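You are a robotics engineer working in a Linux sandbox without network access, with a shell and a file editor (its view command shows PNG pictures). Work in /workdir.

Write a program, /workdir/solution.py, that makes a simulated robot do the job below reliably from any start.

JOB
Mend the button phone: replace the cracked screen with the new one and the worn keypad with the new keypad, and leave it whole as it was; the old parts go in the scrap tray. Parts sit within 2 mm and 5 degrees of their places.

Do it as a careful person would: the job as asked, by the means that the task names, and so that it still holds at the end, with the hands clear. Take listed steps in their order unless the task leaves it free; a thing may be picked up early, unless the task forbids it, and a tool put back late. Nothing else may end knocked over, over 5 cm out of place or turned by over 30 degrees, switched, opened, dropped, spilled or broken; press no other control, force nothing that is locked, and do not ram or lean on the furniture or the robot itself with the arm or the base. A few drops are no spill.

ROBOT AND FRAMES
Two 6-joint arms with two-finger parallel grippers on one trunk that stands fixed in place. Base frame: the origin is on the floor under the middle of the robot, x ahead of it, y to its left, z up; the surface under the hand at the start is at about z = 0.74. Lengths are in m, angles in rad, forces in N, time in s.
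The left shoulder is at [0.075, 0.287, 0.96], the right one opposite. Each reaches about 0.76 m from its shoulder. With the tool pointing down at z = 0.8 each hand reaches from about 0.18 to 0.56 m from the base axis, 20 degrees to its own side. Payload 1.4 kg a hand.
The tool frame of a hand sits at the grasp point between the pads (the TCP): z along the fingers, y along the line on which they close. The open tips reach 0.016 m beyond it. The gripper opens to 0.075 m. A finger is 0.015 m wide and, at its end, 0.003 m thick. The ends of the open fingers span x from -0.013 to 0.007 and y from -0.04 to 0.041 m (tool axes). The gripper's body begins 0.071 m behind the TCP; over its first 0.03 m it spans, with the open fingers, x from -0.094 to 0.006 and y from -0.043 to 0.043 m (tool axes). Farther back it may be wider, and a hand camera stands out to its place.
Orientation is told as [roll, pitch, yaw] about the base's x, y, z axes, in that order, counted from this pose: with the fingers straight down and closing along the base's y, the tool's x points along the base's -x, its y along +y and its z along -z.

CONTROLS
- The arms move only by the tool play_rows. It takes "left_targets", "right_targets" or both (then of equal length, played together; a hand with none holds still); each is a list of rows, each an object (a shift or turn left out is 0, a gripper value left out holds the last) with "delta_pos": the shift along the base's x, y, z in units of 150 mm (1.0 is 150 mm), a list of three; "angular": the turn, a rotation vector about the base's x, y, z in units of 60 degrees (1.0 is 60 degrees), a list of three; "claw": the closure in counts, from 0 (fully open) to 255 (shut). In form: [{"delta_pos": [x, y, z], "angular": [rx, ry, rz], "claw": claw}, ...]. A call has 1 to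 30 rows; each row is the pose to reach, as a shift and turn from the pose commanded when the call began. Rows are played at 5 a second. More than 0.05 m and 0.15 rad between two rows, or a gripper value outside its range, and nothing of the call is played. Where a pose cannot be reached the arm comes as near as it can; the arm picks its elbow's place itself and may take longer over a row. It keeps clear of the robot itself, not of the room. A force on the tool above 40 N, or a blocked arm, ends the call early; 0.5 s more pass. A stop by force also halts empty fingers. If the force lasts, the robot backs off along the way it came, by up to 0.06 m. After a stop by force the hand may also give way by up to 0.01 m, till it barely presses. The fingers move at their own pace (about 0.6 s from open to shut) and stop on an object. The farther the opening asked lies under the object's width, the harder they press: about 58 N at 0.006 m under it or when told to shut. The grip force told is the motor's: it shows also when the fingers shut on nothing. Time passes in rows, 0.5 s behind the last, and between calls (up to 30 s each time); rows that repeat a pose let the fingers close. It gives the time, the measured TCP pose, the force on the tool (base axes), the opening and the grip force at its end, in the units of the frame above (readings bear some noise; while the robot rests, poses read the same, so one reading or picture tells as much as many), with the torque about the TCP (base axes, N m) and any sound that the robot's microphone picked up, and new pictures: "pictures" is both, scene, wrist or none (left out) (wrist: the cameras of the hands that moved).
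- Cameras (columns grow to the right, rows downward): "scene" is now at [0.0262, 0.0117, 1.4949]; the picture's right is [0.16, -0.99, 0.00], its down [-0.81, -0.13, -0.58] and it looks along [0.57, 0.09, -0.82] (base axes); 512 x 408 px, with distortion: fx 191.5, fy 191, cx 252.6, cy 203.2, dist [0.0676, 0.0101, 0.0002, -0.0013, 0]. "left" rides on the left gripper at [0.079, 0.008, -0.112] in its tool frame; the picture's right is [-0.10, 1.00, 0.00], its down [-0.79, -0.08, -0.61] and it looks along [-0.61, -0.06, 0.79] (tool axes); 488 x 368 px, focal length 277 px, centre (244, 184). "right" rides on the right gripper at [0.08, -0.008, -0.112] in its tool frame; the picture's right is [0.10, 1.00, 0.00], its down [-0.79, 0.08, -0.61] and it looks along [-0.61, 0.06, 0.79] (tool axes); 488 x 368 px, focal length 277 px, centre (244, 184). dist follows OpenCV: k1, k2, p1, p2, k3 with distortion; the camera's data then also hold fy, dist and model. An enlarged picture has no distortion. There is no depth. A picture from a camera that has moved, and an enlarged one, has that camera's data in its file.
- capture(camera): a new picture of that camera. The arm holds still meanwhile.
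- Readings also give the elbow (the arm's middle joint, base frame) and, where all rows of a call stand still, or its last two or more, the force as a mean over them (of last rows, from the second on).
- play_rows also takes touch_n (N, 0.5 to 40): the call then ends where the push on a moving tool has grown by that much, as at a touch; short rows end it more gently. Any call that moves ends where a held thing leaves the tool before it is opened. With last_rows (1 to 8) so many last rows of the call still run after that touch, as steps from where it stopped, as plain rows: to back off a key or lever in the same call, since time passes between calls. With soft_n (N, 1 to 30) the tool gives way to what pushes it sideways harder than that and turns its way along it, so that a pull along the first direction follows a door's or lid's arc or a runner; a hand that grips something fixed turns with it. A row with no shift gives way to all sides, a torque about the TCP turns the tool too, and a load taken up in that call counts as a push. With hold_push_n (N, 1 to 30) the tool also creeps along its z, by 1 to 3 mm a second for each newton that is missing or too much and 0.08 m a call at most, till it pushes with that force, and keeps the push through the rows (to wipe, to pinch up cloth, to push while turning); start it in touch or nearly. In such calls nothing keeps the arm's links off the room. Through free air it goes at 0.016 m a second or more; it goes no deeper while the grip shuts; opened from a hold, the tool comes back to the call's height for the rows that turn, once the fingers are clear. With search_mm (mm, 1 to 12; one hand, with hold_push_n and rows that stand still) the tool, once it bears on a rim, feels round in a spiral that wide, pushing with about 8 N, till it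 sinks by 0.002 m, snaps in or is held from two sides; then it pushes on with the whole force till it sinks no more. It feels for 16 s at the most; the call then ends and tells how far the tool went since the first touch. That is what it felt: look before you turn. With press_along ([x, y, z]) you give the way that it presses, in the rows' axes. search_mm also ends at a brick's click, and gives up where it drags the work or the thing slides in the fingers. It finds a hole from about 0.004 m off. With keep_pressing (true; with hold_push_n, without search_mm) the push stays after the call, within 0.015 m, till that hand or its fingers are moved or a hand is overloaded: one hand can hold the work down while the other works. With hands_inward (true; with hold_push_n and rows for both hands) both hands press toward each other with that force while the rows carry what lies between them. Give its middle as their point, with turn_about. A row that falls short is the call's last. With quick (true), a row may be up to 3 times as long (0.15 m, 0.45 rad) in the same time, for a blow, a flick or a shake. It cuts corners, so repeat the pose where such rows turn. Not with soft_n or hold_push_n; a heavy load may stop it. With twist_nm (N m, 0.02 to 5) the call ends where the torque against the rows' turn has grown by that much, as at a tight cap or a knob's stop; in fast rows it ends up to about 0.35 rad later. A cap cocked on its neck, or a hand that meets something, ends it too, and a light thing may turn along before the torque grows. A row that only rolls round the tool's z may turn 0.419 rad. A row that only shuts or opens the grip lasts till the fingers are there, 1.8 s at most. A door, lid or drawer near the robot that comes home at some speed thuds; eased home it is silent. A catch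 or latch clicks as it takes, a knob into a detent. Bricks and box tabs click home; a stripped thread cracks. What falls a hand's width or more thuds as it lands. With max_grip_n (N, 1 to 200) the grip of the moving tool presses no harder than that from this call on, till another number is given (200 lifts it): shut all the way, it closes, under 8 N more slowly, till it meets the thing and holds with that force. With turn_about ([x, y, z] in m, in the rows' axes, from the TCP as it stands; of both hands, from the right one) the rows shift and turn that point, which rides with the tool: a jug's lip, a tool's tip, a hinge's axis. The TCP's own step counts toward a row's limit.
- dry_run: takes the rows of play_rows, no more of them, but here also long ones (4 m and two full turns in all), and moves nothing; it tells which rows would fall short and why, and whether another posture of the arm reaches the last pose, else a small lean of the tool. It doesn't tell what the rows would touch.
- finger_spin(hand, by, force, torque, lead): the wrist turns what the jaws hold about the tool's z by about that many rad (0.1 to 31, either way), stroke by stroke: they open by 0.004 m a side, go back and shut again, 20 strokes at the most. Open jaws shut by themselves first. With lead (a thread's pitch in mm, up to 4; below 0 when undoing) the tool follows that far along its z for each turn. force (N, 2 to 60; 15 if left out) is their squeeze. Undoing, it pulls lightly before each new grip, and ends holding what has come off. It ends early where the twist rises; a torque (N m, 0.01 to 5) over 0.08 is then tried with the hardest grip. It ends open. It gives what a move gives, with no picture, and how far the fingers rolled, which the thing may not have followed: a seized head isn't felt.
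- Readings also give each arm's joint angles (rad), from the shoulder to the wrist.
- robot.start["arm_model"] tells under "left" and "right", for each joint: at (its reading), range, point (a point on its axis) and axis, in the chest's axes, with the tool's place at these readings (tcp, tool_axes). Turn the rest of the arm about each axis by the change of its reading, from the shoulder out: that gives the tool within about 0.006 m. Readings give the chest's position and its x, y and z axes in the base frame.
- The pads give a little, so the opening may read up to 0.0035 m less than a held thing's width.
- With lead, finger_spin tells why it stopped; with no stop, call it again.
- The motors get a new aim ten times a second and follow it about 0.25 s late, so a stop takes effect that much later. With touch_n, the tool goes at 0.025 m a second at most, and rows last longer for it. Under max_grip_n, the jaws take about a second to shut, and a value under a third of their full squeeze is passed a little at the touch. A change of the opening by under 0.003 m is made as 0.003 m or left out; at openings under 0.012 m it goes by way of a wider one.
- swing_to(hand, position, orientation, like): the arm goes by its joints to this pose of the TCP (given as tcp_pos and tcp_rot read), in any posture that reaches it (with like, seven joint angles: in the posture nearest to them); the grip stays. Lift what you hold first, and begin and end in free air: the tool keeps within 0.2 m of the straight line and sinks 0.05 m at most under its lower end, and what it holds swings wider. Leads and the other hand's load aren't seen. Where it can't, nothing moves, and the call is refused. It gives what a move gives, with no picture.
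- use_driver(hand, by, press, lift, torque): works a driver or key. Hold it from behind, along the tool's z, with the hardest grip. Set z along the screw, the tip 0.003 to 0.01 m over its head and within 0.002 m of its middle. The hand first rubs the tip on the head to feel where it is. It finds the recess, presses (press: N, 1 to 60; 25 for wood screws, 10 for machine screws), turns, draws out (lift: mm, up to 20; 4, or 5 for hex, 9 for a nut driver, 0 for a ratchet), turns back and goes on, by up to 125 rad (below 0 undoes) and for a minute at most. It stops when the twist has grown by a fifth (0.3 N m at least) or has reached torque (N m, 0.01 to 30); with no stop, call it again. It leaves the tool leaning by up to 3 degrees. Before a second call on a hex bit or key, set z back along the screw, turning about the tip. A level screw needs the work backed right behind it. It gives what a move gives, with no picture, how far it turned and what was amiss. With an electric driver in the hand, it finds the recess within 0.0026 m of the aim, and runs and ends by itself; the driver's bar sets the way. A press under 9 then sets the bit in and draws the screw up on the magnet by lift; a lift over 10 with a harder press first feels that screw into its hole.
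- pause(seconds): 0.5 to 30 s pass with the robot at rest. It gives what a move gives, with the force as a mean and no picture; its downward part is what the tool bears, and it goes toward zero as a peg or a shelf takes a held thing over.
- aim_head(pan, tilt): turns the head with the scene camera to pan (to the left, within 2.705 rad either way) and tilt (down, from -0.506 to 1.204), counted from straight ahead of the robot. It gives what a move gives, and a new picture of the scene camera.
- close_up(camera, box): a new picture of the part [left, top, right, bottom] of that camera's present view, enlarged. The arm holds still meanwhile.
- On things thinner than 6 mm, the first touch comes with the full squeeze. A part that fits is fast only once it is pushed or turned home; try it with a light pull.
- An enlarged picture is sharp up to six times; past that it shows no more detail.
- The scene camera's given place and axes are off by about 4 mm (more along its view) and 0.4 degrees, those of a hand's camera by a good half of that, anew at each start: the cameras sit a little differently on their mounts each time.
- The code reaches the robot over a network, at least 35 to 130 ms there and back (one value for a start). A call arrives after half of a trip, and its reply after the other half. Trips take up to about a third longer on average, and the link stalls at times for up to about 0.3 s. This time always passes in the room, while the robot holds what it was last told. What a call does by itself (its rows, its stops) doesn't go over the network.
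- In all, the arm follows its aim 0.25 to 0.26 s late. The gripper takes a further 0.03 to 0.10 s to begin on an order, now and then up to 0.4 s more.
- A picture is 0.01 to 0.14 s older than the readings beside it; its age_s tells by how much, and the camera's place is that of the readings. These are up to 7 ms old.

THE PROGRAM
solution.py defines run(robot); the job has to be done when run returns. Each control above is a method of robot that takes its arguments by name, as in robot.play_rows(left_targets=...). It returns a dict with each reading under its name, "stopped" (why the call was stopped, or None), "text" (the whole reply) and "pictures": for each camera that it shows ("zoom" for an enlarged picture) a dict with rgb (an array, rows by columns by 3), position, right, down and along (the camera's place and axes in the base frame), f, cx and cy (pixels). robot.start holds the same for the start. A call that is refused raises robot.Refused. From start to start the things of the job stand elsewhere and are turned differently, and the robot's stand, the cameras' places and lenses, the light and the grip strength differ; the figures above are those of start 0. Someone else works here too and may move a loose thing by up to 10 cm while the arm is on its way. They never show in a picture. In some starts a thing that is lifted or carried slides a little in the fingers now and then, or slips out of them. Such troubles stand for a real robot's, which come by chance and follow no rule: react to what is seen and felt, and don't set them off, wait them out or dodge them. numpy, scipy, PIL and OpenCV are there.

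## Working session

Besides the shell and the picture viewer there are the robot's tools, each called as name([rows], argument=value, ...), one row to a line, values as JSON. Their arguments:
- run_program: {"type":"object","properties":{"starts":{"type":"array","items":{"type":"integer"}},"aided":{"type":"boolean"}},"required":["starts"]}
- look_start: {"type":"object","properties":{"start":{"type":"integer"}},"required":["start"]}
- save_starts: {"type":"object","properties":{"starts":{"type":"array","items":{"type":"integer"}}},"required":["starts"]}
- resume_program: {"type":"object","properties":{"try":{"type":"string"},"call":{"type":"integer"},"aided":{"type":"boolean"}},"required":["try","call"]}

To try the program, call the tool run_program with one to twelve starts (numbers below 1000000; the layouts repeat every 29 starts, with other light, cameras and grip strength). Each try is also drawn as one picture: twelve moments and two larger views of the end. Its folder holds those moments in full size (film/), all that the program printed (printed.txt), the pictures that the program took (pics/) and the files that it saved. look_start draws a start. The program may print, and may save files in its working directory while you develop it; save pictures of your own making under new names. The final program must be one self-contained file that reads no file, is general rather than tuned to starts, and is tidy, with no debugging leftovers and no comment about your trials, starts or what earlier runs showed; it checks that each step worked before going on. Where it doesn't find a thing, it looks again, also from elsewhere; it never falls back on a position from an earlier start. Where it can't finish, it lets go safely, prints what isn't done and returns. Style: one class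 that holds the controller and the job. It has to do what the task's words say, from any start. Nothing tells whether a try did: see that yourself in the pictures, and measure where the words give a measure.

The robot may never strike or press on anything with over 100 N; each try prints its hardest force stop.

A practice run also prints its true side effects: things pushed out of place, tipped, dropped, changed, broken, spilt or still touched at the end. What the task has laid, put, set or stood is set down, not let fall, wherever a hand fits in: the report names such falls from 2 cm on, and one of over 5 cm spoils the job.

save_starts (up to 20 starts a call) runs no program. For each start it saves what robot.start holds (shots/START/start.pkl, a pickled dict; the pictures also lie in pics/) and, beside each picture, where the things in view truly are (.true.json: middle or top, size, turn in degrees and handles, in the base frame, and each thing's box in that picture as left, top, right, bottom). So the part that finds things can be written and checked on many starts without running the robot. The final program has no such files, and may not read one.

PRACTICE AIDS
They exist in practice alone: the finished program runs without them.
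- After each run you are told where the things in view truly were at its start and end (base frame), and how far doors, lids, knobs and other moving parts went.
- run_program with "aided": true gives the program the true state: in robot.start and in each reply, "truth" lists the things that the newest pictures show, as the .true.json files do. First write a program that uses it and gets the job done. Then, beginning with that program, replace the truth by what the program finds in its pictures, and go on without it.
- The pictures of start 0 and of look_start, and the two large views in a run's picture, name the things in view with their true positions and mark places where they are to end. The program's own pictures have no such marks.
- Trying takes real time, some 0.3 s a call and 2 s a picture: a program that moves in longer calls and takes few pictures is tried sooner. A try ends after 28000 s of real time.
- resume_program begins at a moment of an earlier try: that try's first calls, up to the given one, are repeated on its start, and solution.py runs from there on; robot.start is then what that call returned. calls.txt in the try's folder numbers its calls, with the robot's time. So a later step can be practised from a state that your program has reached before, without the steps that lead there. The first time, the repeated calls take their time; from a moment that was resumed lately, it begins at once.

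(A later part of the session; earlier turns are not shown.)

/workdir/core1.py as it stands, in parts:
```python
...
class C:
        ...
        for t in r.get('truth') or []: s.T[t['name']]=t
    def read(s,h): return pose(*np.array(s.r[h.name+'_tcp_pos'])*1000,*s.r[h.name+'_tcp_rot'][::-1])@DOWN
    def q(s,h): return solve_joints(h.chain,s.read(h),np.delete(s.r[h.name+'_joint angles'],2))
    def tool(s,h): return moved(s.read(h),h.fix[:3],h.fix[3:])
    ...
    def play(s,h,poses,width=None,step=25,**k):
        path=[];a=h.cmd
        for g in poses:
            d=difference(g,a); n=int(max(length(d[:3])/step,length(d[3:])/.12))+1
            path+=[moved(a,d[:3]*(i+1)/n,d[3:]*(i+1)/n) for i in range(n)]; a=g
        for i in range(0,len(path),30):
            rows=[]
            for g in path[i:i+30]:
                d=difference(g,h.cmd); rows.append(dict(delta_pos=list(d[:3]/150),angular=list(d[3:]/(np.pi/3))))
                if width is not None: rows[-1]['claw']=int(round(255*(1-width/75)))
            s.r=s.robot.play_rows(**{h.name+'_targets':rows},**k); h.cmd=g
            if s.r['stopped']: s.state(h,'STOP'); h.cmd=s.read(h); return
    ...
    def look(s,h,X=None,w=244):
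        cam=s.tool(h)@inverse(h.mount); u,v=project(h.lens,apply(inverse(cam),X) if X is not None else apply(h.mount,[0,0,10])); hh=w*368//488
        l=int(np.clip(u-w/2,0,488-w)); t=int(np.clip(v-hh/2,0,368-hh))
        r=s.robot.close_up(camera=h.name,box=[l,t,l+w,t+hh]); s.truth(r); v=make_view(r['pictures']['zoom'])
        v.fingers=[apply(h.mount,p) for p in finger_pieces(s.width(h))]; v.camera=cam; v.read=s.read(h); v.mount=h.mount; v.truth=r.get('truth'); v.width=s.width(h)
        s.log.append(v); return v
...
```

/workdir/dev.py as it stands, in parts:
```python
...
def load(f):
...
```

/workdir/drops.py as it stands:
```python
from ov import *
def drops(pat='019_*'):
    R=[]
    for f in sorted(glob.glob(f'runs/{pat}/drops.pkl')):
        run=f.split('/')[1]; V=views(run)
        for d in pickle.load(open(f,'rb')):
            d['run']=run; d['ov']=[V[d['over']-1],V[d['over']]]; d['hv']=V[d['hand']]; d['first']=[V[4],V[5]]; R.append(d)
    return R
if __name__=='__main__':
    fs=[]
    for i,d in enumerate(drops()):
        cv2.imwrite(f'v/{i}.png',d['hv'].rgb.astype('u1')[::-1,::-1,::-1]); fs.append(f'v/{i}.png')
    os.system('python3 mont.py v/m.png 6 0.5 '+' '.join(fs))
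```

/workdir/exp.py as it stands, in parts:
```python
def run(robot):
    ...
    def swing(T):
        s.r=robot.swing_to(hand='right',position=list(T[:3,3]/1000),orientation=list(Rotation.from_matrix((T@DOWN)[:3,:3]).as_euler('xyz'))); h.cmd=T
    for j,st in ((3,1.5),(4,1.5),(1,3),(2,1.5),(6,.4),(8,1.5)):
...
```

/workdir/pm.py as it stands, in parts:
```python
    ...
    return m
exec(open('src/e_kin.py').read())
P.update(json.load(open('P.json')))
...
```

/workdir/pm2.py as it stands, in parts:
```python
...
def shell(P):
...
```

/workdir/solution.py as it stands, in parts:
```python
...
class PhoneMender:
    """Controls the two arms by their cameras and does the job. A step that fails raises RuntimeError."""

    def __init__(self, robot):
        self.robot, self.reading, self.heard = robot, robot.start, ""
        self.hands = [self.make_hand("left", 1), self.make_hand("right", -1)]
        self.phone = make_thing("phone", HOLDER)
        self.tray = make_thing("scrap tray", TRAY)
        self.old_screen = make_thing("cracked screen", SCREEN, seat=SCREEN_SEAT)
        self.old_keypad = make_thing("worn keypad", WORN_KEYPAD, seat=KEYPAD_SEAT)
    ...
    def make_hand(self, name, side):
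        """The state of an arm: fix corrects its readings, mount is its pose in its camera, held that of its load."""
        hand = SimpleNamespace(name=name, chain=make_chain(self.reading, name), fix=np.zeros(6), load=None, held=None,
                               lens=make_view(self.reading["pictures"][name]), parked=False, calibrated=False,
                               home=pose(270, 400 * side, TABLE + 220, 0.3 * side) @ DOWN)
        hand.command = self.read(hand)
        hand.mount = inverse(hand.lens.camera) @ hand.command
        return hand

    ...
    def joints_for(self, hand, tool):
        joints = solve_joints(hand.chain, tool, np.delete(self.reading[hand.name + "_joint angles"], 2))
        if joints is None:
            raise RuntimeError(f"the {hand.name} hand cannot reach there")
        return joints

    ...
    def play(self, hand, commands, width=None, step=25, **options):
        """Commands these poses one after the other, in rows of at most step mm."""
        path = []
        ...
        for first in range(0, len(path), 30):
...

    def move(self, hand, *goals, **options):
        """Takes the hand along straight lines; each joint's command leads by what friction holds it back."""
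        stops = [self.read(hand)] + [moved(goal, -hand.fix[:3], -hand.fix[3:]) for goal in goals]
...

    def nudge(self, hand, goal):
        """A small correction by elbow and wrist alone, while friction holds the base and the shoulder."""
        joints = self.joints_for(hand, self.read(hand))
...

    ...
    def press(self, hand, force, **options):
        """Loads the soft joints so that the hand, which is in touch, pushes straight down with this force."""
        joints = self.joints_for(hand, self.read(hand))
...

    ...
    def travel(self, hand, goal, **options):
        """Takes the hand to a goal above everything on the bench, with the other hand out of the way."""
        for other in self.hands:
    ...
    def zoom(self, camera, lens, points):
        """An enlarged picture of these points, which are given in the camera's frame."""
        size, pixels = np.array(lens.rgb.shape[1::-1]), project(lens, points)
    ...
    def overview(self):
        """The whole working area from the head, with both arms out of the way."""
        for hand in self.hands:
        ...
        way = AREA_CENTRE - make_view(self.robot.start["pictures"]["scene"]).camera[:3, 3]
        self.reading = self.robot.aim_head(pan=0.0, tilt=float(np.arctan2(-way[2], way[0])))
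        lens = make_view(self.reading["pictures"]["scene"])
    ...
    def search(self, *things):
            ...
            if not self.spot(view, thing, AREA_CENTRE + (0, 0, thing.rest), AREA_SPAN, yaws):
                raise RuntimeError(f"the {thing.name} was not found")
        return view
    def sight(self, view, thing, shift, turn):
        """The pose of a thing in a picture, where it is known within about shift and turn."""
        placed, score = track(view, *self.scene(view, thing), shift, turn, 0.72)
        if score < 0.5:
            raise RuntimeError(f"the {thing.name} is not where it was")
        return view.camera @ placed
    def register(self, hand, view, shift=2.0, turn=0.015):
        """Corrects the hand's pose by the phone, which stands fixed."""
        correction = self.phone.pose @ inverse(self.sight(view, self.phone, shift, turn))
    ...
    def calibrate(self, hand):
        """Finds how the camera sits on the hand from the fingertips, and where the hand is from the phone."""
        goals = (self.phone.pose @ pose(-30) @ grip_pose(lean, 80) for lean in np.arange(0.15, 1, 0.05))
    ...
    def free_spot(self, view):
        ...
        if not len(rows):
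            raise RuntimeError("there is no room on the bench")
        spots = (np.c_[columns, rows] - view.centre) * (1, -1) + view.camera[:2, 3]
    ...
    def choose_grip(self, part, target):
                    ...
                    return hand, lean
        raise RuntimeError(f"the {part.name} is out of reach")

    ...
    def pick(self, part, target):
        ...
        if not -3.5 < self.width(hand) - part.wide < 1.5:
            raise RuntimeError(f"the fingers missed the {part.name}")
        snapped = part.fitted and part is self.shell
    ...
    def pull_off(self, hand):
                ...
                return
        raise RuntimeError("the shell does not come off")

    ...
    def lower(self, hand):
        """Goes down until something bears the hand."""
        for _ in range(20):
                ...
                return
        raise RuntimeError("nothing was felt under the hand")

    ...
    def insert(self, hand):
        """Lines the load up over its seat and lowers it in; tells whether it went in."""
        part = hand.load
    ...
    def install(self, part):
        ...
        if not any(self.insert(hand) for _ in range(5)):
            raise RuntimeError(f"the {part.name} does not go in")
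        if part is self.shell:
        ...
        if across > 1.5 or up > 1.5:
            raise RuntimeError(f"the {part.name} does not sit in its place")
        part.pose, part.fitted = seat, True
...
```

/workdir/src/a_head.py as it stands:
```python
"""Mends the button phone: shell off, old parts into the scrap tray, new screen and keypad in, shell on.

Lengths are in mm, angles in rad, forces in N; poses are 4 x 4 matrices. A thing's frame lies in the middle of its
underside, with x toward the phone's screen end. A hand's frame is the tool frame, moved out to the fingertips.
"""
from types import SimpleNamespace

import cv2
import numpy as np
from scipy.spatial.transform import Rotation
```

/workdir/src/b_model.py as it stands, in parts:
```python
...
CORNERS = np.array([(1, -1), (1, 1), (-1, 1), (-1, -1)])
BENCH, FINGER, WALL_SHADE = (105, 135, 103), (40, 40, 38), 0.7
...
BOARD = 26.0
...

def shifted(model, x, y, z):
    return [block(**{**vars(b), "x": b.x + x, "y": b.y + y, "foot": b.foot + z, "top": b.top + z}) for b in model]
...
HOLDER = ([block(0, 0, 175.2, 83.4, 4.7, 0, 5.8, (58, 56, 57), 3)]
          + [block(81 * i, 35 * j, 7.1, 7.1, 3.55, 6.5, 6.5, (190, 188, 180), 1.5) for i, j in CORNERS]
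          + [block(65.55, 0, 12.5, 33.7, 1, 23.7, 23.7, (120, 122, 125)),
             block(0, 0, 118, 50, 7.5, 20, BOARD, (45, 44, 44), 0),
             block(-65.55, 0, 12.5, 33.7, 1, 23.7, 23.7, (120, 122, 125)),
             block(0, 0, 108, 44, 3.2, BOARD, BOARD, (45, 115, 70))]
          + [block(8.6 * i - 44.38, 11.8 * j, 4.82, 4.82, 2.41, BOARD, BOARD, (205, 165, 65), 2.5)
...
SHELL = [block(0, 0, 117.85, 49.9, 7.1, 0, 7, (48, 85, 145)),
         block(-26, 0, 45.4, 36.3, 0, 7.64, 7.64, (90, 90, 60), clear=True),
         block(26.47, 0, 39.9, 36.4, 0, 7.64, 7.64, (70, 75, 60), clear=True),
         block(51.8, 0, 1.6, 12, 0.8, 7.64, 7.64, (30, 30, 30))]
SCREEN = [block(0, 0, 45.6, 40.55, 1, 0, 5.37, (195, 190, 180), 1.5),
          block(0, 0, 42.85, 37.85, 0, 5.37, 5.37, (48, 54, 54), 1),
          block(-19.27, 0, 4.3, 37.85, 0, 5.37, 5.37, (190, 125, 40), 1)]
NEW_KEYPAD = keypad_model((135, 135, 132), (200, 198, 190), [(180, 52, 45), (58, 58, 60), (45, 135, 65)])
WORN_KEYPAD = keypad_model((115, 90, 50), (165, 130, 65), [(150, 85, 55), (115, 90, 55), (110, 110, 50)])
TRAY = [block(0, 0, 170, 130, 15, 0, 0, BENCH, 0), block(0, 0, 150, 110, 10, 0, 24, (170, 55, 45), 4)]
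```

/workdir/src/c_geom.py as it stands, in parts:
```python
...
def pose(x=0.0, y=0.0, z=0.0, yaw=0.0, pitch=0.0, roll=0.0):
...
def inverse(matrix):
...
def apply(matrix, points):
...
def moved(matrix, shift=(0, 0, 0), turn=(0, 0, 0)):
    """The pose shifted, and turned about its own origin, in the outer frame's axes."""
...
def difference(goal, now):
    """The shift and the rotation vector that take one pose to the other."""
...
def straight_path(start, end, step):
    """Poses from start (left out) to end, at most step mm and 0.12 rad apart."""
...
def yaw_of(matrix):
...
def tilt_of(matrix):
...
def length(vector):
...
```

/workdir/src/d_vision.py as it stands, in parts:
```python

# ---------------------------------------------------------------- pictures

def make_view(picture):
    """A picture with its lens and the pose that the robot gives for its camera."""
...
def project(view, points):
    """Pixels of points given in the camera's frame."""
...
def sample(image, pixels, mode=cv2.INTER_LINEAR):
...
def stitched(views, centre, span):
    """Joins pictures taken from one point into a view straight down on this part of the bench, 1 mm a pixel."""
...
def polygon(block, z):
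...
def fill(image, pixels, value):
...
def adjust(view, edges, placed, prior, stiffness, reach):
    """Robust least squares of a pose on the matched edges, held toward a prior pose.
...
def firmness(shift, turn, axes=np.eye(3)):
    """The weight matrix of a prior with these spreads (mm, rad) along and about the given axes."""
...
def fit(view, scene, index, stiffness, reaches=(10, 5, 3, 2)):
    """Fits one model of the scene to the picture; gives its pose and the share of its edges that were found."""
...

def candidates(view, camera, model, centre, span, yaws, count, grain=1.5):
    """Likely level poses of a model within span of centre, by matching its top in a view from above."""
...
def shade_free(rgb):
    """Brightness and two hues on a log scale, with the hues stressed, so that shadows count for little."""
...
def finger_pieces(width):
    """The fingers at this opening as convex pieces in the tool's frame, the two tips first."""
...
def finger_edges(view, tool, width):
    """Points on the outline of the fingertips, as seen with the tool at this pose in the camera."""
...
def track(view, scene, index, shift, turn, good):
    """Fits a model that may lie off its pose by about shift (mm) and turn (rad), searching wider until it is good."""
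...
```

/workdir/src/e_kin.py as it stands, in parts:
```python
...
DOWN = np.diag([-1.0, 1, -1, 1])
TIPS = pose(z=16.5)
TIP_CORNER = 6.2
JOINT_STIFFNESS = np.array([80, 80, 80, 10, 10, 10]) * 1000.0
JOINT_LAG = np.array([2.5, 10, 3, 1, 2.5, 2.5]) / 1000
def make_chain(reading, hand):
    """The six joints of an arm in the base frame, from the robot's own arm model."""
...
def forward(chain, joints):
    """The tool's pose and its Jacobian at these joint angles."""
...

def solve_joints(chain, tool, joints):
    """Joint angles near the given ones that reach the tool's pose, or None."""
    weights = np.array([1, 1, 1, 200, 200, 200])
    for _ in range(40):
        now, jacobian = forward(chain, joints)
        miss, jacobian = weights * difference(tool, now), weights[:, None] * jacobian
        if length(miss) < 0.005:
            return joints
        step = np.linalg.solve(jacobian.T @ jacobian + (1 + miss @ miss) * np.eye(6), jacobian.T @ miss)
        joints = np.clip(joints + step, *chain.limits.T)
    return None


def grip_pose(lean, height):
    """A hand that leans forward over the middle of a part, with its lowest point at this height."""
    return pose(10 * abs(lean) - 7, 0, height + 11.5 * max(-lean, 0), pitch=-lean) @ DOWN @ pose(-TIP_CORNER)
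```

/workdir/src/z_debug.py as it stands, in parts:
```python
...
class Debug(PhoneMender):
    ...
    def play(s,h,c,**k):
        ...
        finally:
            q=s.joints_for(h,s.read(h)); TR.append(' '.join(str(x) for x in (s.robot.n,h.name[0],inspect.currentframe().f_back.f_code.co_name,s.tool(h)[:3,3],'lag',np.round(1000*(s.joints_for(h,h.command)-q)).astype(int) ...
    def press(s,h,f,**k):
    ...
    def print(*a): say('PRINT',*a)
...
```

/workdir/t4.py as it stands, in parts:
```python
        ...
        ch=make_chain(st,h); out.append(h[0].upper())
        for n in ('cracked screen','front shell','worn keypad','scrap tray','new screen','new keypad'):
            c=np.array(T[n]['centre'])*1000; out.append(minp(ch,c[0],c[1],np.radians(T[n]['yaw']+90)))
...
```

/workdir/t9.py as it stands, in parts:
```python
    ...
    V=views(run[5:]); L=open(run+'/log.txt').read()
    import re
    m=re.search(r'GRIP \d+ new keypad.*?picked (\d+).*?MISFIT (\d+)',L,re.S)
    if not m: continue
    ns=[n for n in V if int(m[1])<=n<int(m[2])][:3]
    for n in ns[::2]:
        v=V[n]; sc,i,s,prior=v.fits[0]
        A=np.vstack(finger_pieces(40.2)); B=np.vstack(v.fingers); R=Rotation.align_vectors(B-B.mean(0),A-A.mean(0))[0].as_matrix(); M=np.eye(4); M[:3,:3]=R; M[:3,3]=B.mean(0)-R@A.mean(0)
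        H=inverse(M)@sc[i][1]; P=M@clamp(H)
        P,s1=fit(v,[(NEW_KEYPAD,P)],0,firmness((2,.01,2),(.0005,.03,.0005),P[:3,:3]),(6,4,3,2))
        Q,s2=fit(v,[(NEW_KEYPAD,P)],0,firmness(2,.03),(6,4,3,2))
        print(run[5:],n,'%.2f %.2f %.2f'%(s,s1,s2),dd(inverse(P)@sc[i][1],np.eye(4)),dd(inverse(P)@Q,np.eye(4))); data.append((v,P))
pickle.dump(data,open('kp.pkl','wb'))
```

View /workdir/v/m.png

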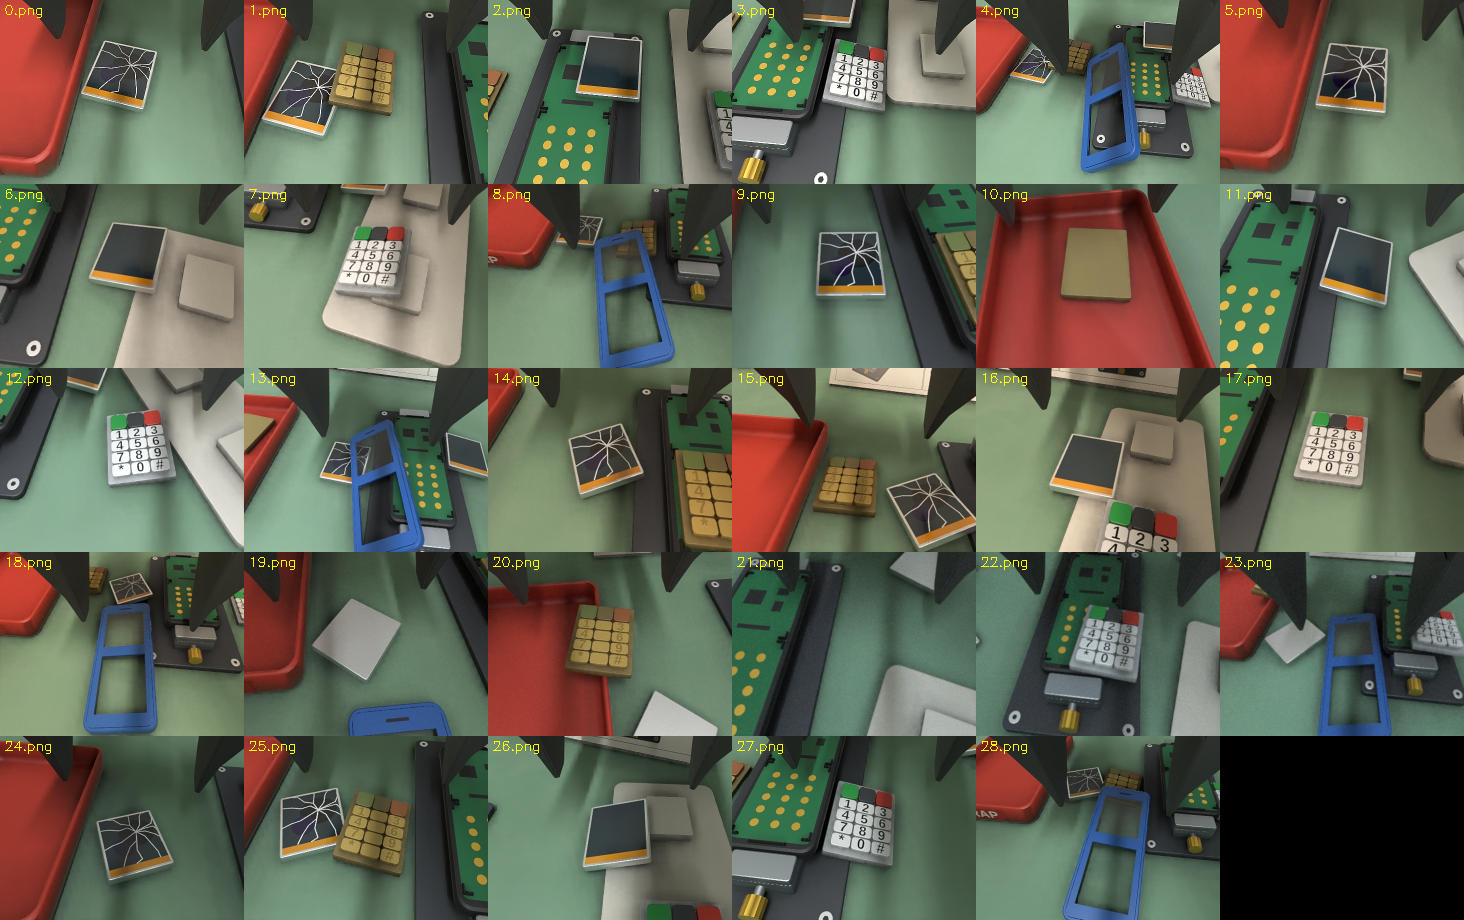

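```bash
cd /workdir && cp -r src src_v1 && python3 - <<'E'
import re
def sub(f,a,b):
    s=open(f).read(); assert s.count(a)==1,(f,a,s.count(a)); open(f,'w').write(s.replace(a,b))
def swap(f,name,new,indent=''):
    s=open(f).read(); m=re.search(r'^%sdef %s\(.*?(?=\n\n+(?:%s)?(?:def |# -----|class )|\Z)'%(indent,name,indent),s,re.S|re.M); assert m,name
    open(f,'w').write(s[:m.start()]+new.strip('\n')+(s[m.end():] or '\n'))
open('ed.py','w').write('''import re
def sub(f,a,b):
    f='/workdir/src/'+f; s=open(f).read(); assert s.count(a)==1,(f,a,s.count(a)); open(f,'w').write(s.replace(a,b))
def swap(f,name,new):
    f='/workdir/src/'+f; s=open(f).read(); indent=re.search(r'^( *)def %s\\('%name,s,re.M).group(1)
    m=re.search(r'^%sdef %s\\(.*?(?=\\n\\n+(?:%s)?(?:def |# -----|class )|\\Z)'%(indent,name,indent),s,re.S|re.M)
    open(f,'w').write(s[:m.start()]+new.strip('\\n')+(s[m.end():] or '\\n'))
''')
E
python3 - <<'E'
import sys; sys.path.insert(0,'/workdir')
from ed import *
sub('a_head.py','from types','from itertools import product\nfrom types')
sub('b_model.py','''TRAY = [block(0, 0, 170, 130, 15, 0, 0, BENCH, 0), block(0, 0, 150, 110, 10, 0, 24, (170, 55, 45), 4)]''',
'''SCREEN_BACK = plain_model(45.6, 40.55, 1, 0, 5.37, (195, 190, 180), 1.5)
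NEW_KEYPAD_BACK = plain_model(49.85, 40.65, 1.4, 3.3, 8.5, (160, 160, 156), 1.5)
WORN_KEYPAD_BACK = plain_model(49.85, 40.65, 1.4, 3.3, 8.5, (150, 125, 70), 1.5)
TRAY = plain_model(150, 110, 10, 0, 24, (170, 55, 45), 4)
TRAY_FLOOR = block(0, 0, 140, 100, 7, 4, 4, (170, 55, 45))
MAT = (plain_model(160, 80, 9, 0, 3, (185, 175, 160), 4)
       + [block(42 * i, 0, 32, 28, 2, 3, 13, (170, 160, 145), 0) for i in (-1, 1)])''')
sub('b_model.py','''def shifted(''','''def plain_model(long, wide, radius, foot, top, colour, step):
    """A thing of one colour, which is known by its outline against a strip of bench."""
    return [block(0, 0, 1.16 * long, 1.18 * wide, radius, 0, 0, BENCH, 0),
            block(0, 0, long, wide, radius, foot, top, colour, step)]


def shifted(''')
sub('b_model.py','''             block(0, 0, 108, 44,''','''             block(-82, 0, 16, 12, 1, 21, 21, (150, 115, 40), 0),
             block(0, 0, 108, 44,''')
swap('d_vision.py','candidates','''
def candidates(view, model, centre, span, turns, count, grain):
    """Likely poses of a model, turned in one of these ways, within span of centre, with their likeness.

    Its top is matched in a view from above with grain mm a pixel."""
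    top = max(block.top for block in model)
    shapes = [polygon(block, 0) for block in model]
    radius = int(np.linalg.norm(np.vstack(shapes), axis=1).max() / grain) + 4
    axes = [c + grain * np.arange(-int(s / grain) - radius, int(s / grain) + radius + 1) for c, s in zip(centre, span)]
    x, y = np.meshgrid(*axes)
    ground = np.stack([x, y, np.full(x.shape, centre[2] + top)], -1)
    ray = centre - view.camera[:3, 3]
    smooth = cv2.GaussianBlur(view.rgb, (0, 0), max(0.4 * grain * view.f / length(ray), 0.3))
    above = shade_free(sample(smooth, project(view, apply(inverse(view.camera), ground))))
    scores = []
    for turn in turns:
        pattern = np.full((2 * radius + 1, 2 * radius + 1, 3), BENCH, np.float32)
        mask = np.zeros(pattern.shape[:2], np.uint8)
        for block, shape in zip(model, shapes):
            corners = apply(turn, shape)
            corners = (corners - corners[:, 2:] * ray / ray[2])[:, :2] / grain + radius
            fill(pattern, corners, block.colour)
            fill(mask, corners, 1)
        scores.append(cv2.matchTemplate(above, shade_free(pattern), cv2.TM_CCOEFF_NORMED, mask=mask))
    scores = np.nan_to_num(np.array(scores), nan=-1, posinf=-1, neginf=-1)
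    headings, normals = np.array(turns)[:, :3, 0], np.array(turns)[:, :3, 2]
    found = []
    for _ in range(count):
        k, row, column = np.unravel_index(scores.argmax(), scores.shape)
        middle = pose(axes[0][column + radius], axes[1][row + radius], centre[2] + top)
        found.append((middle @ turns[k] @ pose(z=-top), float(scores.max())))
        alike = (headings @ headings[k] > 0.8) & (normals @ normals[k] > 0.99)
        scores[alike, max(row - 4, 0):row + 5, max(column - 4, 0):column + 5] = -1
    return found
''')
swap('e_kin.py','solve_joints','''
def solve_joints(chain, tool, joints):
    """Joint angles near the given ones that reach the tool's pose, or None."""
    weights, least = np.array([1, 1, 1, 200, 200, 200]), np.inf
    for _ in range(40):
        now, jacobian = forward(chain, joints)
        miss, jacobian = weights * difference(tool, now), weights[:, None] * jacobian
        if length(miss) < 0.005:
            return joints
        if length(miss) > 0.99 * least:
            break
        step = np.linalg.solve(jacobian.T @ jacobian + (1 + miss @ miss) * np.eye(6), jacobian.T @ miss)
        joints, least = np.clip(joints + step, *chain.limits.T), length(miss)
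    return None
''')
sub('e_kin.py','''JOINT_STIFFNESS =''','''HAND_BODY = np.array([(x, side * y, z) for side in (-1, 1) for x, y, z in (
    (57, 28, -106), (101, 28, -112), (101, 28, -150), (0, 70, -110), (6, 43, -87), (-94, 43, -87))])
TRUNK_FRONT, TRUNK_TOP = 180, 852
JOINT_STIFFNESS =''')
open('/workdir/src/e_kin.py','a').write('''

def finger_sweep(size, opening):
    """Points in the hand's frame on the room that the fingers need to shut from an opening to a size."""
    tips = product((-5.5, 0, 6), np.linspace(size / 2 + 1, opening / 2 + 3.5, 5), [0])
    flanks = [(x, opening / 2 + y, z) for back, y, z in ((-15, 5, -10), (-33, 7.5, -30)) for x in (back, 6)]
    return np.array([(x, side * y, z) for x, y, z in list(tips) + flanks for side in (-1, 1)])
''')
E
cat > src/f_job.py <<'E'


# ---------------------------------------------------------------- the job

TABLE = 740.0
AREA_CENTRE, AREA_SPAN = np.array([440.0, -20.0, TABLE]), (270, 470)
TRAVEL_HEIGHT = TABLE + 45
SCREEN_SEAT, KEYPAD_SEAT, SHELL_SEAT = pose(26, 0, BOARD), pose(-26, 0, BOARD), pose(0, 0, BOARD)
LEVEL = [np.eye(4)]
TILTS = [moved(np.eye(4), turn=(tilt * np.cos(way), tilt * np.sin(way), 0))
         for tilt, count in ((0.27, 6), (0.58, 10)) for way in np.arange(count) * 2 * np.pi / count]
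LIKELY, CERTAIN = 1.25, 1.55


def make_thing(name, model, back=None, seat=None, squeeze=20):
    """Something on the bench. A part has a seat in the phone, and back is how it looks when it lies face down."""
    body = next(block for block in model if block.step)
    return SimpleNamespace(name=name, model=model, back=back, seat=seat, squeeze=squeeze, long=body.long,
                           wide=body.wide, high=body.top, pose=None, fitted=False, face_down=False, missed=[])


def footprint(thing, margin=0.0, count=2):
    """A grid of points on the underside of a thing and margin mm beyond it."""
    x, y = np.linspace(-1, 1, count) * (np.array([[thing.long], [thing.wide]]) / 2 + margin)
    return np.array(list(product(x, y, [0])))


class PhoneMender:
    """Controls the two arms by their cameras and does the job. A step that fails raises RuntimeError."""

    def __init__(self, robot):
        self.robot, self.reading, self.heard, self.bench = robot, robot.start, "", None
        self.hands = [self.make_hand("left", 1), self.make_hand("right", -1)]
        self.phone = make_thing("phone", HOLDER)
        self.tray = make_thing("scrap tray", TRAY)
        self.mat = make_thing("parts mat", MAT)
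        self.old_screen = make_thing("cracked screen", SCREEN, SCREEN_BACK, SCREEN_SEAT)
        self.old_keypad = make_thing("worn keypad", WORN_KEYPAD, WORN_KEYPAD_BACK, KEYPAD_SEAT)
        self.screen = make_thing("new screen", SCREEN, SCREEN_BACK, SCREEN_SEAT)
        self.keypad = make_thing("new keypad", NEW_KEYPAD, NEW_KEYPAD_BACK, KEYPAD_SEAT)
        self.shell = make_thing("front shell", SHELL, None, SHELL_SEAT, squeeze=40)
        self.parts = [self.old_screen, self.screen, self.old_keypad, self.keypad, self.shell]
        self.things = [self.phone, self.tray, self.mat] + self.parts
        self.old_screen.fitted = self.old_keypad.fitted = self.shell.fitted = True

    def make_hand(self, name, side):
        """The state of an arm: fix corrects its readings, mount is its pose in its camera, held that of its load."""
        hand = SimpleNamespace(name=name, chain=make_chain(self.reading, name), fix=np.zeros(6), load=None, held=None,
                               lens=make_view(self.reading["pictures"][name]), parked=False, calibrated=False,
                               home=pose(270, 400 * side, TABLE + 220, 0.3 * side) @ DOWN)
        hand.command = self.read(hand)
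        hand.mount = inverse(hand.lens.camera) @ hand.command
        return hand

    # ------------------------------------------------------------ readings

    def call(self, control, **arguments):
        """Uses one of the robot's controls and keeps its readings and what it heard."""
        try:
            reply = getattr(self.robot, control)(**arguments)
        except self.robot.Refused as refusal:
            raise RuntimeError(f"{control} was refused: {refusal}") from refusal
        self.reading = {**self.reading, **reply}
        self.heard += "".join(line for line in reply["text"].splitlines() if line.startswith("heard"))
        return reply

    def read(self, hand):
        position, angles = self.reading[hand.name + "_tcp_pos"], self.reading[hand.name + "_tcp_rot"]
        return pose(*np.multiply(position, 1000), *angles[::-1]) @ DOWN @ TIPS

    def tool(self, hand):
        return moved(self.read(hand), hand.fix[:3], hand.fix[3:])

    def width(self, hand):
        return 1000 * self.reading[hand.name + "_width"]

    def push(self, hand):
        return self.reading[hand.name + "_wrist_force"][2]

    def joints_for(self, hand, tool, near=None):
        near = np.delete(self.reading[hand.name + "_joint angles"], 2) if near is None else near
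        joints = solve_joints(hand.chain, tool, near)
        if joints is None:
            raise RuntimeError(f"the {hand.name} hand cannot reach there")
        return joints

    # ------------------------------------------------------------ motion

    def swing(self, hand, tool):
        """Goes to a pose by the joints, which also leaves no doubt about what the arm's command is."""
        tcp = tool @ inverse(TIPS) @ DOWN
        reply = self.call("swing_to", hand=hand.name, position=(tcp[:3, 3] / 1000).tolist(),
                          orientation=Rotation.from_matrix(tcp[:3, :3]).as_euler("xyz").tolist(),
                          like=list(self.reading[hand.name + "_joint angles"]))
        self.follow(hand, tool, reply["stopped"])

    def play(self, hand, commands, width=None, step=25, **options):
        """Commands these poses one after the other, in rows of at most step mm."""
        path = []
        for start, end in zip([hand.command] + commands, commands):
            path += straight_path(start, end, step)
        for first in range(0, len(path), 30):
            rows = []
            for command in path[first:first + 30]:
                change = difference(command @ inverse(TIPS), hand.command @ inverse(TIPS))
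                rows.append({"delta_pos": (change[:3] / 150).tolist(), "angular": (change[3:] * 3 / np.pi).tolist()})
                if width is not None:
                    rows[-1]["claw"] = round(255 * (1 - min(width, 75) / 75))
            self.follow(hand, command, self.call("play_rows", **{hand.name + "_targets": rows}, **options)["stopped"])

    def follow(self, hand, command, stopped):
        """Notes where a move has left the hand and its load, and whether it went well."""
        hand.command, hand.parked = self.read(hand) if stopped else command, False
        part = hand.load
        if part:
            part.pose = self.tool(hand) @ hand.held
            if self.width(hand) < part.wide - 6:
                hand.load = None
                raise RuntimeError(f"the {part.name} slipped out of the fingers")
        if stopped:
            raise RuntimeError(f"the {hand.name} hand was {stopped}")

    def move(self, hand, *goals, **options):
        """Takes the hand along straight lines; each joint's command leads by what friction holds it back."""
        stops = [self.read(hand)] + [moved(goal, -hand.fix[:3], -hand.fix[3:]) for goal in goals]
        joints, commands = self.joints_for(hand, stops[0]), []
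        for start, end in zip(stops, stops[1:]):
            for tool in straight_path(start, end, 18):
                joints, before = self.joints_for(hand, tool, joints), joints
                commands.append(forward(hand.chain, joints + JOINT_LAG * np.tanh((joints - before) / 0.002))[0])
        self.play(hand, commands + commands[-1:], **options)

    def nudge(self, hand, goal):
        """A small correction by elbow and wrist alone, while friction holds the base and the shoulder."""
        joints = self.joints_for(hand, self.read(hand))
        lag = np.clip(self.joints_for(hand, hand.command) - joints, -0.025, 0.025)[2:]
        weights = np.array([1, 1, 1, 30, 30, 30])
        step = np.linalg.lstsq(weights[:, None] * forward(hand.chain, joints)[1][:, 2:],
                               weights * difference(goal, self.tool(hand)), rcond=None)[0]
        lead = np.sign(step) * np.maximum(np.sign(step) * lag, 0.8 * JOINT_LAG[2:])
        joints[2:] += 0.7 * step + np.where(np.abs(step) > 0.001, lead, lag)
        self.play(hand, [forward(hand.chain, joints)[0]] * 2, step=2)

    def is_at(self, hand, goal, across, height):
        miss = difference(goal, self.tool(hand))
        return length(miss[:2]) < across and abs(miss[2]) < height

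    def settle(self, hand, goal, across, height):
        for _ in range(8):
            if not self.is_at(hand, goal, across, height):
                self.nudge(hand, goal)

    def press(self, hand, force):
        """Loads the soft joints so that the hand, which is in touch, pushes straight down with this force."""
        joints = self.joints_for(hand, self.read(hand))
        joints = joints - force * forward(hand.chain, joints)[1][2] / JOINT_STIFFNESS
        self.play(hand, [forward(hand.chain, joints)[0]] * 2, step=8)

    def lowest(self, hand, tool):
        """The height of the lowest point of the fingers and their load, with the hand at this pose."""
        points = apply(hand.held, footprint(hand.load)) if hand.load else [(0, -40, 0), (0, 40, 0)]
        return min(tool[2, 3], *apply(tool, points)[:, 2])

    def rise(self, hand, height=TRAVEL_HEIGHT):
        tool = self.tool(hand)
        lift = height - self.lowest(hand, tool)
        if lift > 4:
            self.move(hand, moved(tool, (0, 0, 4)), moved(tool, (0, 0, lift)))

    def park(self, hand):
        if not hand.parked:
            self.rise(hand, TABLE + 90)
            self.swing(hand, hand.home)
            hand.parked = True

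    def travel(self, hand, goal, **options):
        """Takes the hand to a goal above everything on the bench, with the other hand out of the way."""
        for other in self.hands:
            if other is not hand:
                self.park(other)
        self.rise(hand)
        lift = max(TRAVEL_HEIGHT - self.lowest(hand, goal), 0)
        self.move(hand, moved(goal, (0, 0, lift)), **options)
        self.swing(hand, hand.command)
        if lift > 2:
            self.move(hand, goal)

    # ------------------------------------------------------------ seeing

    def model_of(self, thing):
        fitted = [part for part in self.parts if part.fitted and thing is self.phone]
        return sum((shifted(part.model, *part.seat[:3, 3]) for part in fitted),
                   thing.back if thing.face_down else thing.model)

    def others(self, thing):
        """The other things whose places are known; fitted parts count with the phone."""
        return [other for other in self.things if other is not thing and other.pose is not None and not other.fitted]

    def scene(self, view, thing, place):
        """The thing at a place and the parts that may hide it, as the camera sees them, and its index among them."""
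        near = [(other, other.pose) for other in self.others(thing)
                if other.seat is not None and length((other.pose - place)[:2, 3]) < 85]
        things = sorted(near + [(thing, place)], key=lambda pair: pair[1][2, 3])
        return ([(self.model_of(other), inverse(view.camera) @ where) for other, where in things],
                [other is thing for other, _ in things].index(True))

    def zoom(self, camera, lens, points):
        """An enlarged picture of these points, which are given in the camera's frame."""
        size, pixels = np.array(lens.rgb.shape[1::-1]), project(lens, points)
        low, high = pixels.min(axis=0).clip(0, size), pixels.max(axis=0).clip(0, size)
        extent = np.floor(size * max(*(high - low) / size, 0.17))
        corner = np.floor(np.clip((low + high - extent) / 2, 0, size - extent))
        reply = self.call("close_up", camera=camera, box=np.r_[corner, corner + extent].astype(int).tolist())
        return make_view(reply["pictures"]["zoom"])

    def look(self, hand, place, points):
        """A picture from the hand's camera of these points at a place."""
        camera = self.tool(hand) @ inverse(hand.mount)
        view = self.zoom(hand.name, hand.lens, apply(inverse(camera) @ place, points))
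        view.camera, view.fingers = camera, [apply(hand.mount, piece) for piece in finger_pieces(self.width(hand))]
        return view

    def look_at(self, hand, thing, margin):
        return self.look(hand, thing.pose, footprint(thing, margin))

    def overview(self):
        """The whole working area from the head, with both arms out of the way."""
        for hand in self.hands:
            self.park(hand)
        way = AREA_CENTRE - make_view(self.robot.start["pictures"]["scene"]).camera[:3, 3]
        lens = make_view(self.call("aim_head", pan=0.0, tilt=float(np.arctan2(-way[2], way[0])))["pictures"]["scene"])
        halves = [np.c_[(CORNERS + (0, side)) * AREA_SPAN / (1, 2), np.zeros(4)] + AREA_CENTRE for side in (-1, 1)]
        views = [self.zoom("scene", lens, apply(inverse(lens.camera), half)) for half in halves]
        self.bench = stitched(views, AREA_CENTRE, np.add(AREA_SPAN, 50))
        return self.bench

    def grounded(self, view, part, place):
        """A part's pose, slid along the line of sight until it rests on something."""
        ray = place[:3, 3] - view.camera[:3, 3]
        shifts = np.outer(TABLE + np.arange(0, 42) - place[2, 3], ray / ray[2])
        gaps = self.clearance(apply(place, footprint(part, -6, 7)) + shifts[:, None], part).min(axis=1)
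        return moved(place, shifts[np.argmax(gaps > -0.5)])

    def best_match(self, view, thing, centre, span, yaws, tilts):
        """The best score and pose for a thing within span of centre, leaving out the places of other parts."""
        loose, best = thing.seat is not None, (0.0, None)
        stiffness = firmness((4, 4, 4 if view.fingers else 1), 0.1 if loose else (0.02, 0.02, 0.1),
                             view.camera[:3, :3].T)
        taken = [part.pose for part in self.parts if loose and part is not thing and part.pose is not None
                 and abs(part.long - thing.long) < 10]
        turns = [tilt @ pose(yaw=yaw) for tilt in tilts for yaw in yaws]
        for place, likeness in candidates(view, self.model_of(thing), centre, span, turns, 4 + len(tilts) // 2,
                                          1 + thing.long / 60):
            for reaches in ((8, 5), (5, 3, 2)):
                place = self.grounded(view, thing, place) if loose else place
                placed, score = fit(view, *self.scene(view, thing, place), stiffness, reaches)
                place = view.camera @ placed
            if likeness + score > best[0] and all(length((place - other)[:2, 3]) > 14 for other in taken):
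                best = likeness + score, place if loose else pose(*place[:2, 3], TABLE, yaw_of(place))
        return best

    def spot(self, view, thing, centre, span, yaws=None):
        """Looks for a thing within span of centre, a part also leaning or face down; notes its pose if it is there."""
        if yaws is None:
            yaws = np.radians(np.arange(-180, 180, 10 if thing.long < 100 else 6))
        ways = [(False, LEVEL)]
        if thing.seat is not None and max(span) < 200:
            ways += [(False, TILTS)] + ([(True, LEVEL)] if thing.back else [])
        best, found = LIKELY, (thing.face_down, thing.pose)
        for thing.face_down, tilts in ways:
            score, place = self.best_match(view, thing, centre, span, yaws, tilts)
            if score > max(best, CERTAIN * thing.face_down):
                best, found = score, (thing.face_down, place)
            if best > CERTAIN:
                break
        thing.face_down, thing.pose = found
        return best > LIKELY

    def spot_again(self, view, thing):
        """Looks for a thing about where it was."""
        return thing.pose is not None and self.spot(view, thing, thing.pose[:3, 3], (24, 24),
                                                    yaw_of(thing.pose) + np.radians(np.arange(-12, 13, 4)))

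    def search(self, *needed):
        """Finds everything that is loose anew. What is needed and not seen by the head, the hands look for."""
        view = self.overview()
        things = [thing for thing in self.things if thing is not self.phone and not thing.fitted]
        for thing in [thing for thing in things if not self.spot_again(view, thing)]:
            if not self.spot_anywhere(view, thing) and any(thing is other for other in needed):
                self.search_by_hand(thing)

    def spot_anywhere(self, view, thing):
        near = thing.pose is not None and self.spot(view, thing, np.r_[thing.pose[:2, 3], TABLE], (130, 130))
        return near or self.spot(view, thing, AREA_CENTRE, AREA_SPAN)

    def search_by_hand(self, thing):
        places = [pose(*AREA_CENTRE + (x, y, 0)) for y in (0, -220, 220) for x in (-80, 80)]
        if thing.pose is not None:
            places.insert(0, pose(*thing.pose[:2, 3], TABLE))
        for place in places:
            hand = self.hands_by_distance(place)[0]
            goal = self.vantage(hand, place, 90)
            if goal is not None:
                self.travel(hand, goal, width=75)
                if self.spot(self.look(hand, place, footprint(thing, 110)), thing, place[:3, 3], (115, 115)):
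                    return
        raise RuntimeError(f"the {thing.name} was not found")

    def sight(self, view, thing, shift, turn):
        """The pose of a thing in a picture, where it is known within about shift and turn."""
        placed, score = track(view, *self.scene(view, thing, thing.pose), shift, turn, 0.72)
        if score < 0.5:
            raise RuntimeError(f"the {thing.name} is not where it was")
        return view.camera @ placed

    def register(self, hand, view, shift=2.0, turn=0.015):
        """Corrects the hand's pose by the phone, which stands fixed."""
        correction = self.phone.pose @ inverse(self.sight(view, self.phone, shift, turn))
        view.camera = correction @ view.camera
        hand.fix = difference(view.camera @ hand.mount, self.read(hand))
        if hand.load:
            hand.load.pose = self.tool(hand) @ hand.held

    def measure_load(self, hand, view):
        hand.load.pose = self.sight(view, hand.load, 2.5, 0.05)
        hand.held = inverse(self.tool(hand)) @ hand.load.pose

    def calibrate(self, hand):
        """Finds how the camera sits on the hand from the fingertips, and where the hand is from the phone."""
        for x, y in ((-30, 0), (-60, 25), (-60, -25)):
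            goal = self.vantage(hand, self.phone.pose @ pose(x, y), 80)
            if goal is None:
                continue
            self.travel(hand, goal, width=75)
            view, mount = self.look_at(hand, self.phone, 5), hand.mount
            for reach in (20, 12, 6, 3, 2):
                edges = finger_edges(view, mount, self.width(hand))
                mount, agree = adjust(view, edges, mount, hand.mount, firmness(2.5, 0.005), reach)
            if agree.mean() > 0.5:
                hand.mount, view.camera = mount, self.tool(hand) @ inverse(mount)
                view.fingers = [apply(mount, piece) for piece in finger_pieces(self.width(hand))]
                self.register(hand, view, 10, 0.05)
                hand.calibrated = True
                return
        raise RuntimeError(f"the {hand.name} camera does not show its fingertips")

    # ------------------------------------------------------------ planning

    def clearance(self, points, part=None):
        """How far each point lies above the bench and what is known to be on it, leaving out a part."""
        gaps = points[..., 2] - TABLE
        for thing in self.others(part):
            x, y, z = np.moveaxis(apply(inverse(thing.pose), points), -1, 0)
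            tops = np.full(z.shape, -np.inf)
            for solid in self.model_of(thing) + ([TRAY_FLOOR] if thing is self.tray else []):
                tops[(np.abs(x - solid.x) < solid.long / 2) & (np.abs(y - solid.y) < solid.wide / 2)] = solid.top
            gaps = np.minimum(gaps, z - tops)
        return gaps

    def reaches(self, hand, tool):
        """Whether the hand's body is free at this pose, and it gets there and above it with room in every joint."""
        body = apply(tool, HAND_BODY)
        if np.any((body[:, 0] < TRUNK_FRONT) & (body[:, 2] < TRUNK_TOP)) or self.clearance(body, hand.load).min() < 4:
            return False
        for height in (0, 100 + TABLE - tool[2, 3]):
            joints = solve_joints(hand.chain, moved(tool, (0, 0, height)), hand.chain.at)
            if joints is None or np.any(np.abs(joints - hand.chain.limits.T) < (0.15, 0.15, 0.55, 0.1, 0.15, 0.15)):
                return False
        return True

    def hands_by_distance(self, place):
        return sorted(self.hands, key=lambda hand: length(hand.chain.points[0] - place[:3, 3]))

    def vantage(self, hand, place, height):
        """A pose from which the hand looks down on a place, or None."""
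        goals = (place @ grip_pose(lean, height) for lean in np.arange(0.15, 1, 0.05))
        return next((goal for goal in goals if self.reaches(hand, goal)), None)

    def bench_place(self, hand, part, grip):
        """Where a part in this grip can be laid on bare bench, turned as nearly like the phone as may be, or None."""
        for yaw in (0, 0.6, -0.6, 1.2, -1.2, 1.8, -1.8):
            place = part.spare @ pose(yaw=yaw)
            if self.reaches(hand, place @ grip):
                return place
        return None

    def tray_place(self, hand, part, grip):
        """Where a part in this grip can be laid in the tray, away from the other old part, or None."""
        other = self.old_keypad if part is self.old_screen else self.old_screen
        away = other.pose[:3, 3] if self.in_tray(other) else np.zeros(3)
        spots = sorted(apply(self.tray.pose, [(34, 0, 4), (-34, 0, 4)]), key=lambda spot: -length(spot - away))
        for spot in spots:
            x, y, _ = spot - hand.chain.points[0]
            place = pose(*spot, np.arctan2(y, x) - yaw_of(grip))
            if self.reaches(hand, place @ grip):
                return place
            if self.in_tray(other) and any(self.vantage(h, pose(*spot), 0) is not None for h in self.hands):
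                break
        return None

    def seat_place(self, hand, part, grip):
        """The part's seat, if it can be put in there in this grip, else None."""
        place = self.phone.pose @ part.seat
        height = apply(grip, [(TIP_CORNER, 0, 0), (-TIP_CORNER, 0, 0)])[:, 2].min()
        square = grip[1, 1] > 0.98 and abs(grip[0, 3]) < 14 and -1 < height < part.high - 1.2
        return place if square and not part.face_down and self.reaches(hand, place @ grip) else None

    def free_spot(self, part):
        """A pose on bare bench, on the robot's side of the phone, with room for a part and the fingers."""
        view = self.bench
        hues = shade_free(view.rgb)[..., 1:]
        taken = np.linalg.norm(hues - np.median(hues, axis=(0, 1)), axis=-1) > 0.22
        taken = cv2.morphologyEx(taken.astype(np.uint8), cv2.MORPH_OPEN, np.ones((3, 3)))
        for thing, margin, value in [(part, 12, 0)] + [(other, 3, 1) for other in self.others(part)]:
            fill(taken, project(view, apply(inverse(view.camera) @ thing.pose, footprint(thing, margin))), value)
        rows, columns = np.nonzero(cv2.dilate(taken, np.ones((110, max(int(part.long) + 40, 100)))) == 0)
        spots = (np.c_[columns, rows] - view.centre) * (1, -1) + view.camera[:2, 3]
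        spots = spots[spots[:, 0] > TRUNK_FRONT + 145]
        if not len(spots):
            raise RuntimeError("there is no room on the bench")
        wish = apply(self.phone.pose, (-140, 80 if part is self.shell else 0, 0))[:2]
        return pose(*spots[np.linalg.norm(spots - wish, axis=1).argmin()], TABLE, yaw_of(self.phone.pose))

    def grips_on(self, part):
        """The grips that leave room for the fingers, the plainest first."""
        grips, low = [], 1.8 if part is self.shell else 1.2
        for quarter, lean, along, higher, slack in product(range(4), np.arange(-0.3, 0.8, 0.06), (0, 1, -1), (0, 1),
                                                           (18, 10, 5)):
            size, extent = (part.long, part.wide) if quarter % 2 else (part.wide, part.long)
            if size + slack < 75:
                tool = (pose(yaw=quarter * np.pi / 2) @ pose(along * (0.4 * extent - 9))
                        @ grip_pose(lean, low + higher * (part.high - 2.6 - low)))
                cost = abs(lean - 0.18) + 0.5 * (quarter > 0) + 0.5 * abs(along) + 0.4 * higher + 4 / slack
                grips.append(SimpleNamespace(tool=tool, size=size, opening=size + slack, quarter=quarter,
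                                             posture=(quarter, lean, along), cost=cost))
        sweeps = np.array([apply(part.pose @ grip.tool, finger_sweep(grip.size, grip.opening)) for grip in grips])
        for grip, gap in zip(grips, self.clearance(sweeps, part).min(axis=1)):
            grip.cost += 1.5 * max(-gap, 0) + 2 * part.missed.count(grip.quarter)
        return sorted(grips, key=lambda grip: grip.cost)

    def choose_grip(self, part, destination):
        """The best hand and grip for a part; one that also reaches its destination comes first."""
        best, choice, tried = np.inf, None, set()
        for grip in self.grips_on(part):
            if grip.cost < best and grip.posture not in tried:
                tried.add(grip.posture)
                for hand in self.hands_by_distance(part.pose):
                    if self.reaches(hand, part.pose @ grip.tool):
                        cost = grip.cost + 3 * (destination(hand, part, grip.tool) is None)
                        if cost < best:
                            best, choice = cost, (hand, grip)
        if choice is None:
            raise RuntimeError(f"the {part.name} is out of reach")
        return choice

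    # ------------------------------------------------------------ handling parts

    def approach(self, part, destination):
        """Brings an open hand over a part, wherever that lies by now; gives the hand and the grip."""
        hand, grip = self.choose_grip(part, destination)
        for attempt in range(5):
            if not hand.calibrated:
                self.calibrate(hand)
            goal = part.pose @ grip.tool
            self.travel(hand, moved(goal, (0, 0, max(TRAVEL_HEIGHT - self.lowest(hand, goal), 24))), width=75)
            if length((part.pose - self.phone.pose)[:2, 3]) < 90:
                self.register(hand, self.look_at(hand, self.phone, 0), 6, 0.04)
            seen = part.fitted or self.spot_again(self.look_at(hand, part, 30), part)
            if not seen:
                self.search(part)
            elif attempt > 1:
                return hand, grip
            before, (hand, grip) = hand, self.choose_grip(part, destination)
            if seen and hand is before and length(difference(part.pose @ grip.tool, goal)[3:]) < 0.3:
                return hand, grip
        raise RuntimeError(f"the {part.name} is not where it was")

    def pick(self, part, destination):
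        """Grips a part by two sides and lifts it; gives the hand that holds it."""
        part.spare = self.free_spot(part)
        hand, grip = self.approach(part, destination)
        part.missed.append(grip.quarter)
        for gap, aim, enough in ((11, (2, 2.5), (4, 5)), (0, (0.8, 0.45), (1.5, 0.6))):
            self.move(hand, part.pose @ pose(z=gap + 1) @ grip.tool, width=grip.opening)
            for _ in range(4):
                self.settle(hand, part.pose @ pose(z=gap) @ grip.tool, *aim)
                view = self.look_at(hand, part, 20)
                if part.fitted:
                    self.register(hand, view)
                else:
                    part.pose = self.sight(view, part, 3.0, 0.03)
                if self.is_at(hand, part.pose @ pose(z=gap) @ grip.tool, *enough):
                    break
        self.shut(hand, part.squeeze)
        if not -3.5 < self.width(hand) - grip.size < 1.5:
            self.play(hand, [hand.command] * 2, width=grip.opening)
            raise RuntimeError(f"the fingers missed the {part.name}")
        hand.load, hand.held = part, inverse(self.tool(hand)) @ part.pose
        hand.held[1, 3] = 0
        if part is self.shell:
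            self.pull_off(hand)
        part.fitted = False
        self.rise(hand, self.lowest(hand, self.tool(hand)) + 13)
        self.measure_load(hand, self.look_at(hand, part, 12))
        part.missed.clear()
        return hand

    def shut(self, hand, squeeze):
        """Shuts the fingers and waits until they have stopped."""
        for _ in range(5):
            before = self.width(hand)
            self.play(hand, [hand.command] * 2, width=0, max_grip_n=squeeze)
            if abs(self.width(hand) - before) < 0.5 and self.reading[hand.name + "_finger_force"] > 2:
                return

    def pull_off(self, hand):
        start = self.read(hand)[2, 3]
        for _ in range(20):
            self.play(hand, [moved(hand.command, (0, 0, 4))] * 2)
            if self.read(hand)[2, 3] > start + 5 - 0.16 * self.push(hand):
                return
        raise RuntimeError("the shell does not come off")

    def release(self, hand, force=0.5):
        """Opens the fingers while the part is still pushed onto what bears it, and rises."""
        self.press(hand, force)
        hand.load = None
        self.play(hand, [hand.command] * 4, width=self.width(hand) + 18)
        self.rise(hand, self.tool(hand)[2, 3] + 18)

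    def lower(self, hand):
        """Goes down until something bears the hand."""
        for _ in range(25):
            self.play(hand, [moved(hand.command, (0, 0, -4))] * 2)
            if self.push(hand) > 2 and (self.read(hand) - hand.command)[2, 3] > 7:
                return
        raise RuntimeError("nothing was felt under the hand")

    def carry(self, hand, destination, height):
        """Takes the load to this height over its destination."""
        place = destination(hand, hand.load, inverse(hand.held))
        if place is None:
            raise RuntimeError(f"the {hand.load.name} needs another grip")
        self.travel(hand, place @ pose(z=height) @ inverse(hand.held))

    def set_down(self, hand, destination):
        part = hand.load
        self.carry(hand, destination, 8)
        self.lower(hand)
        self.release(hand)
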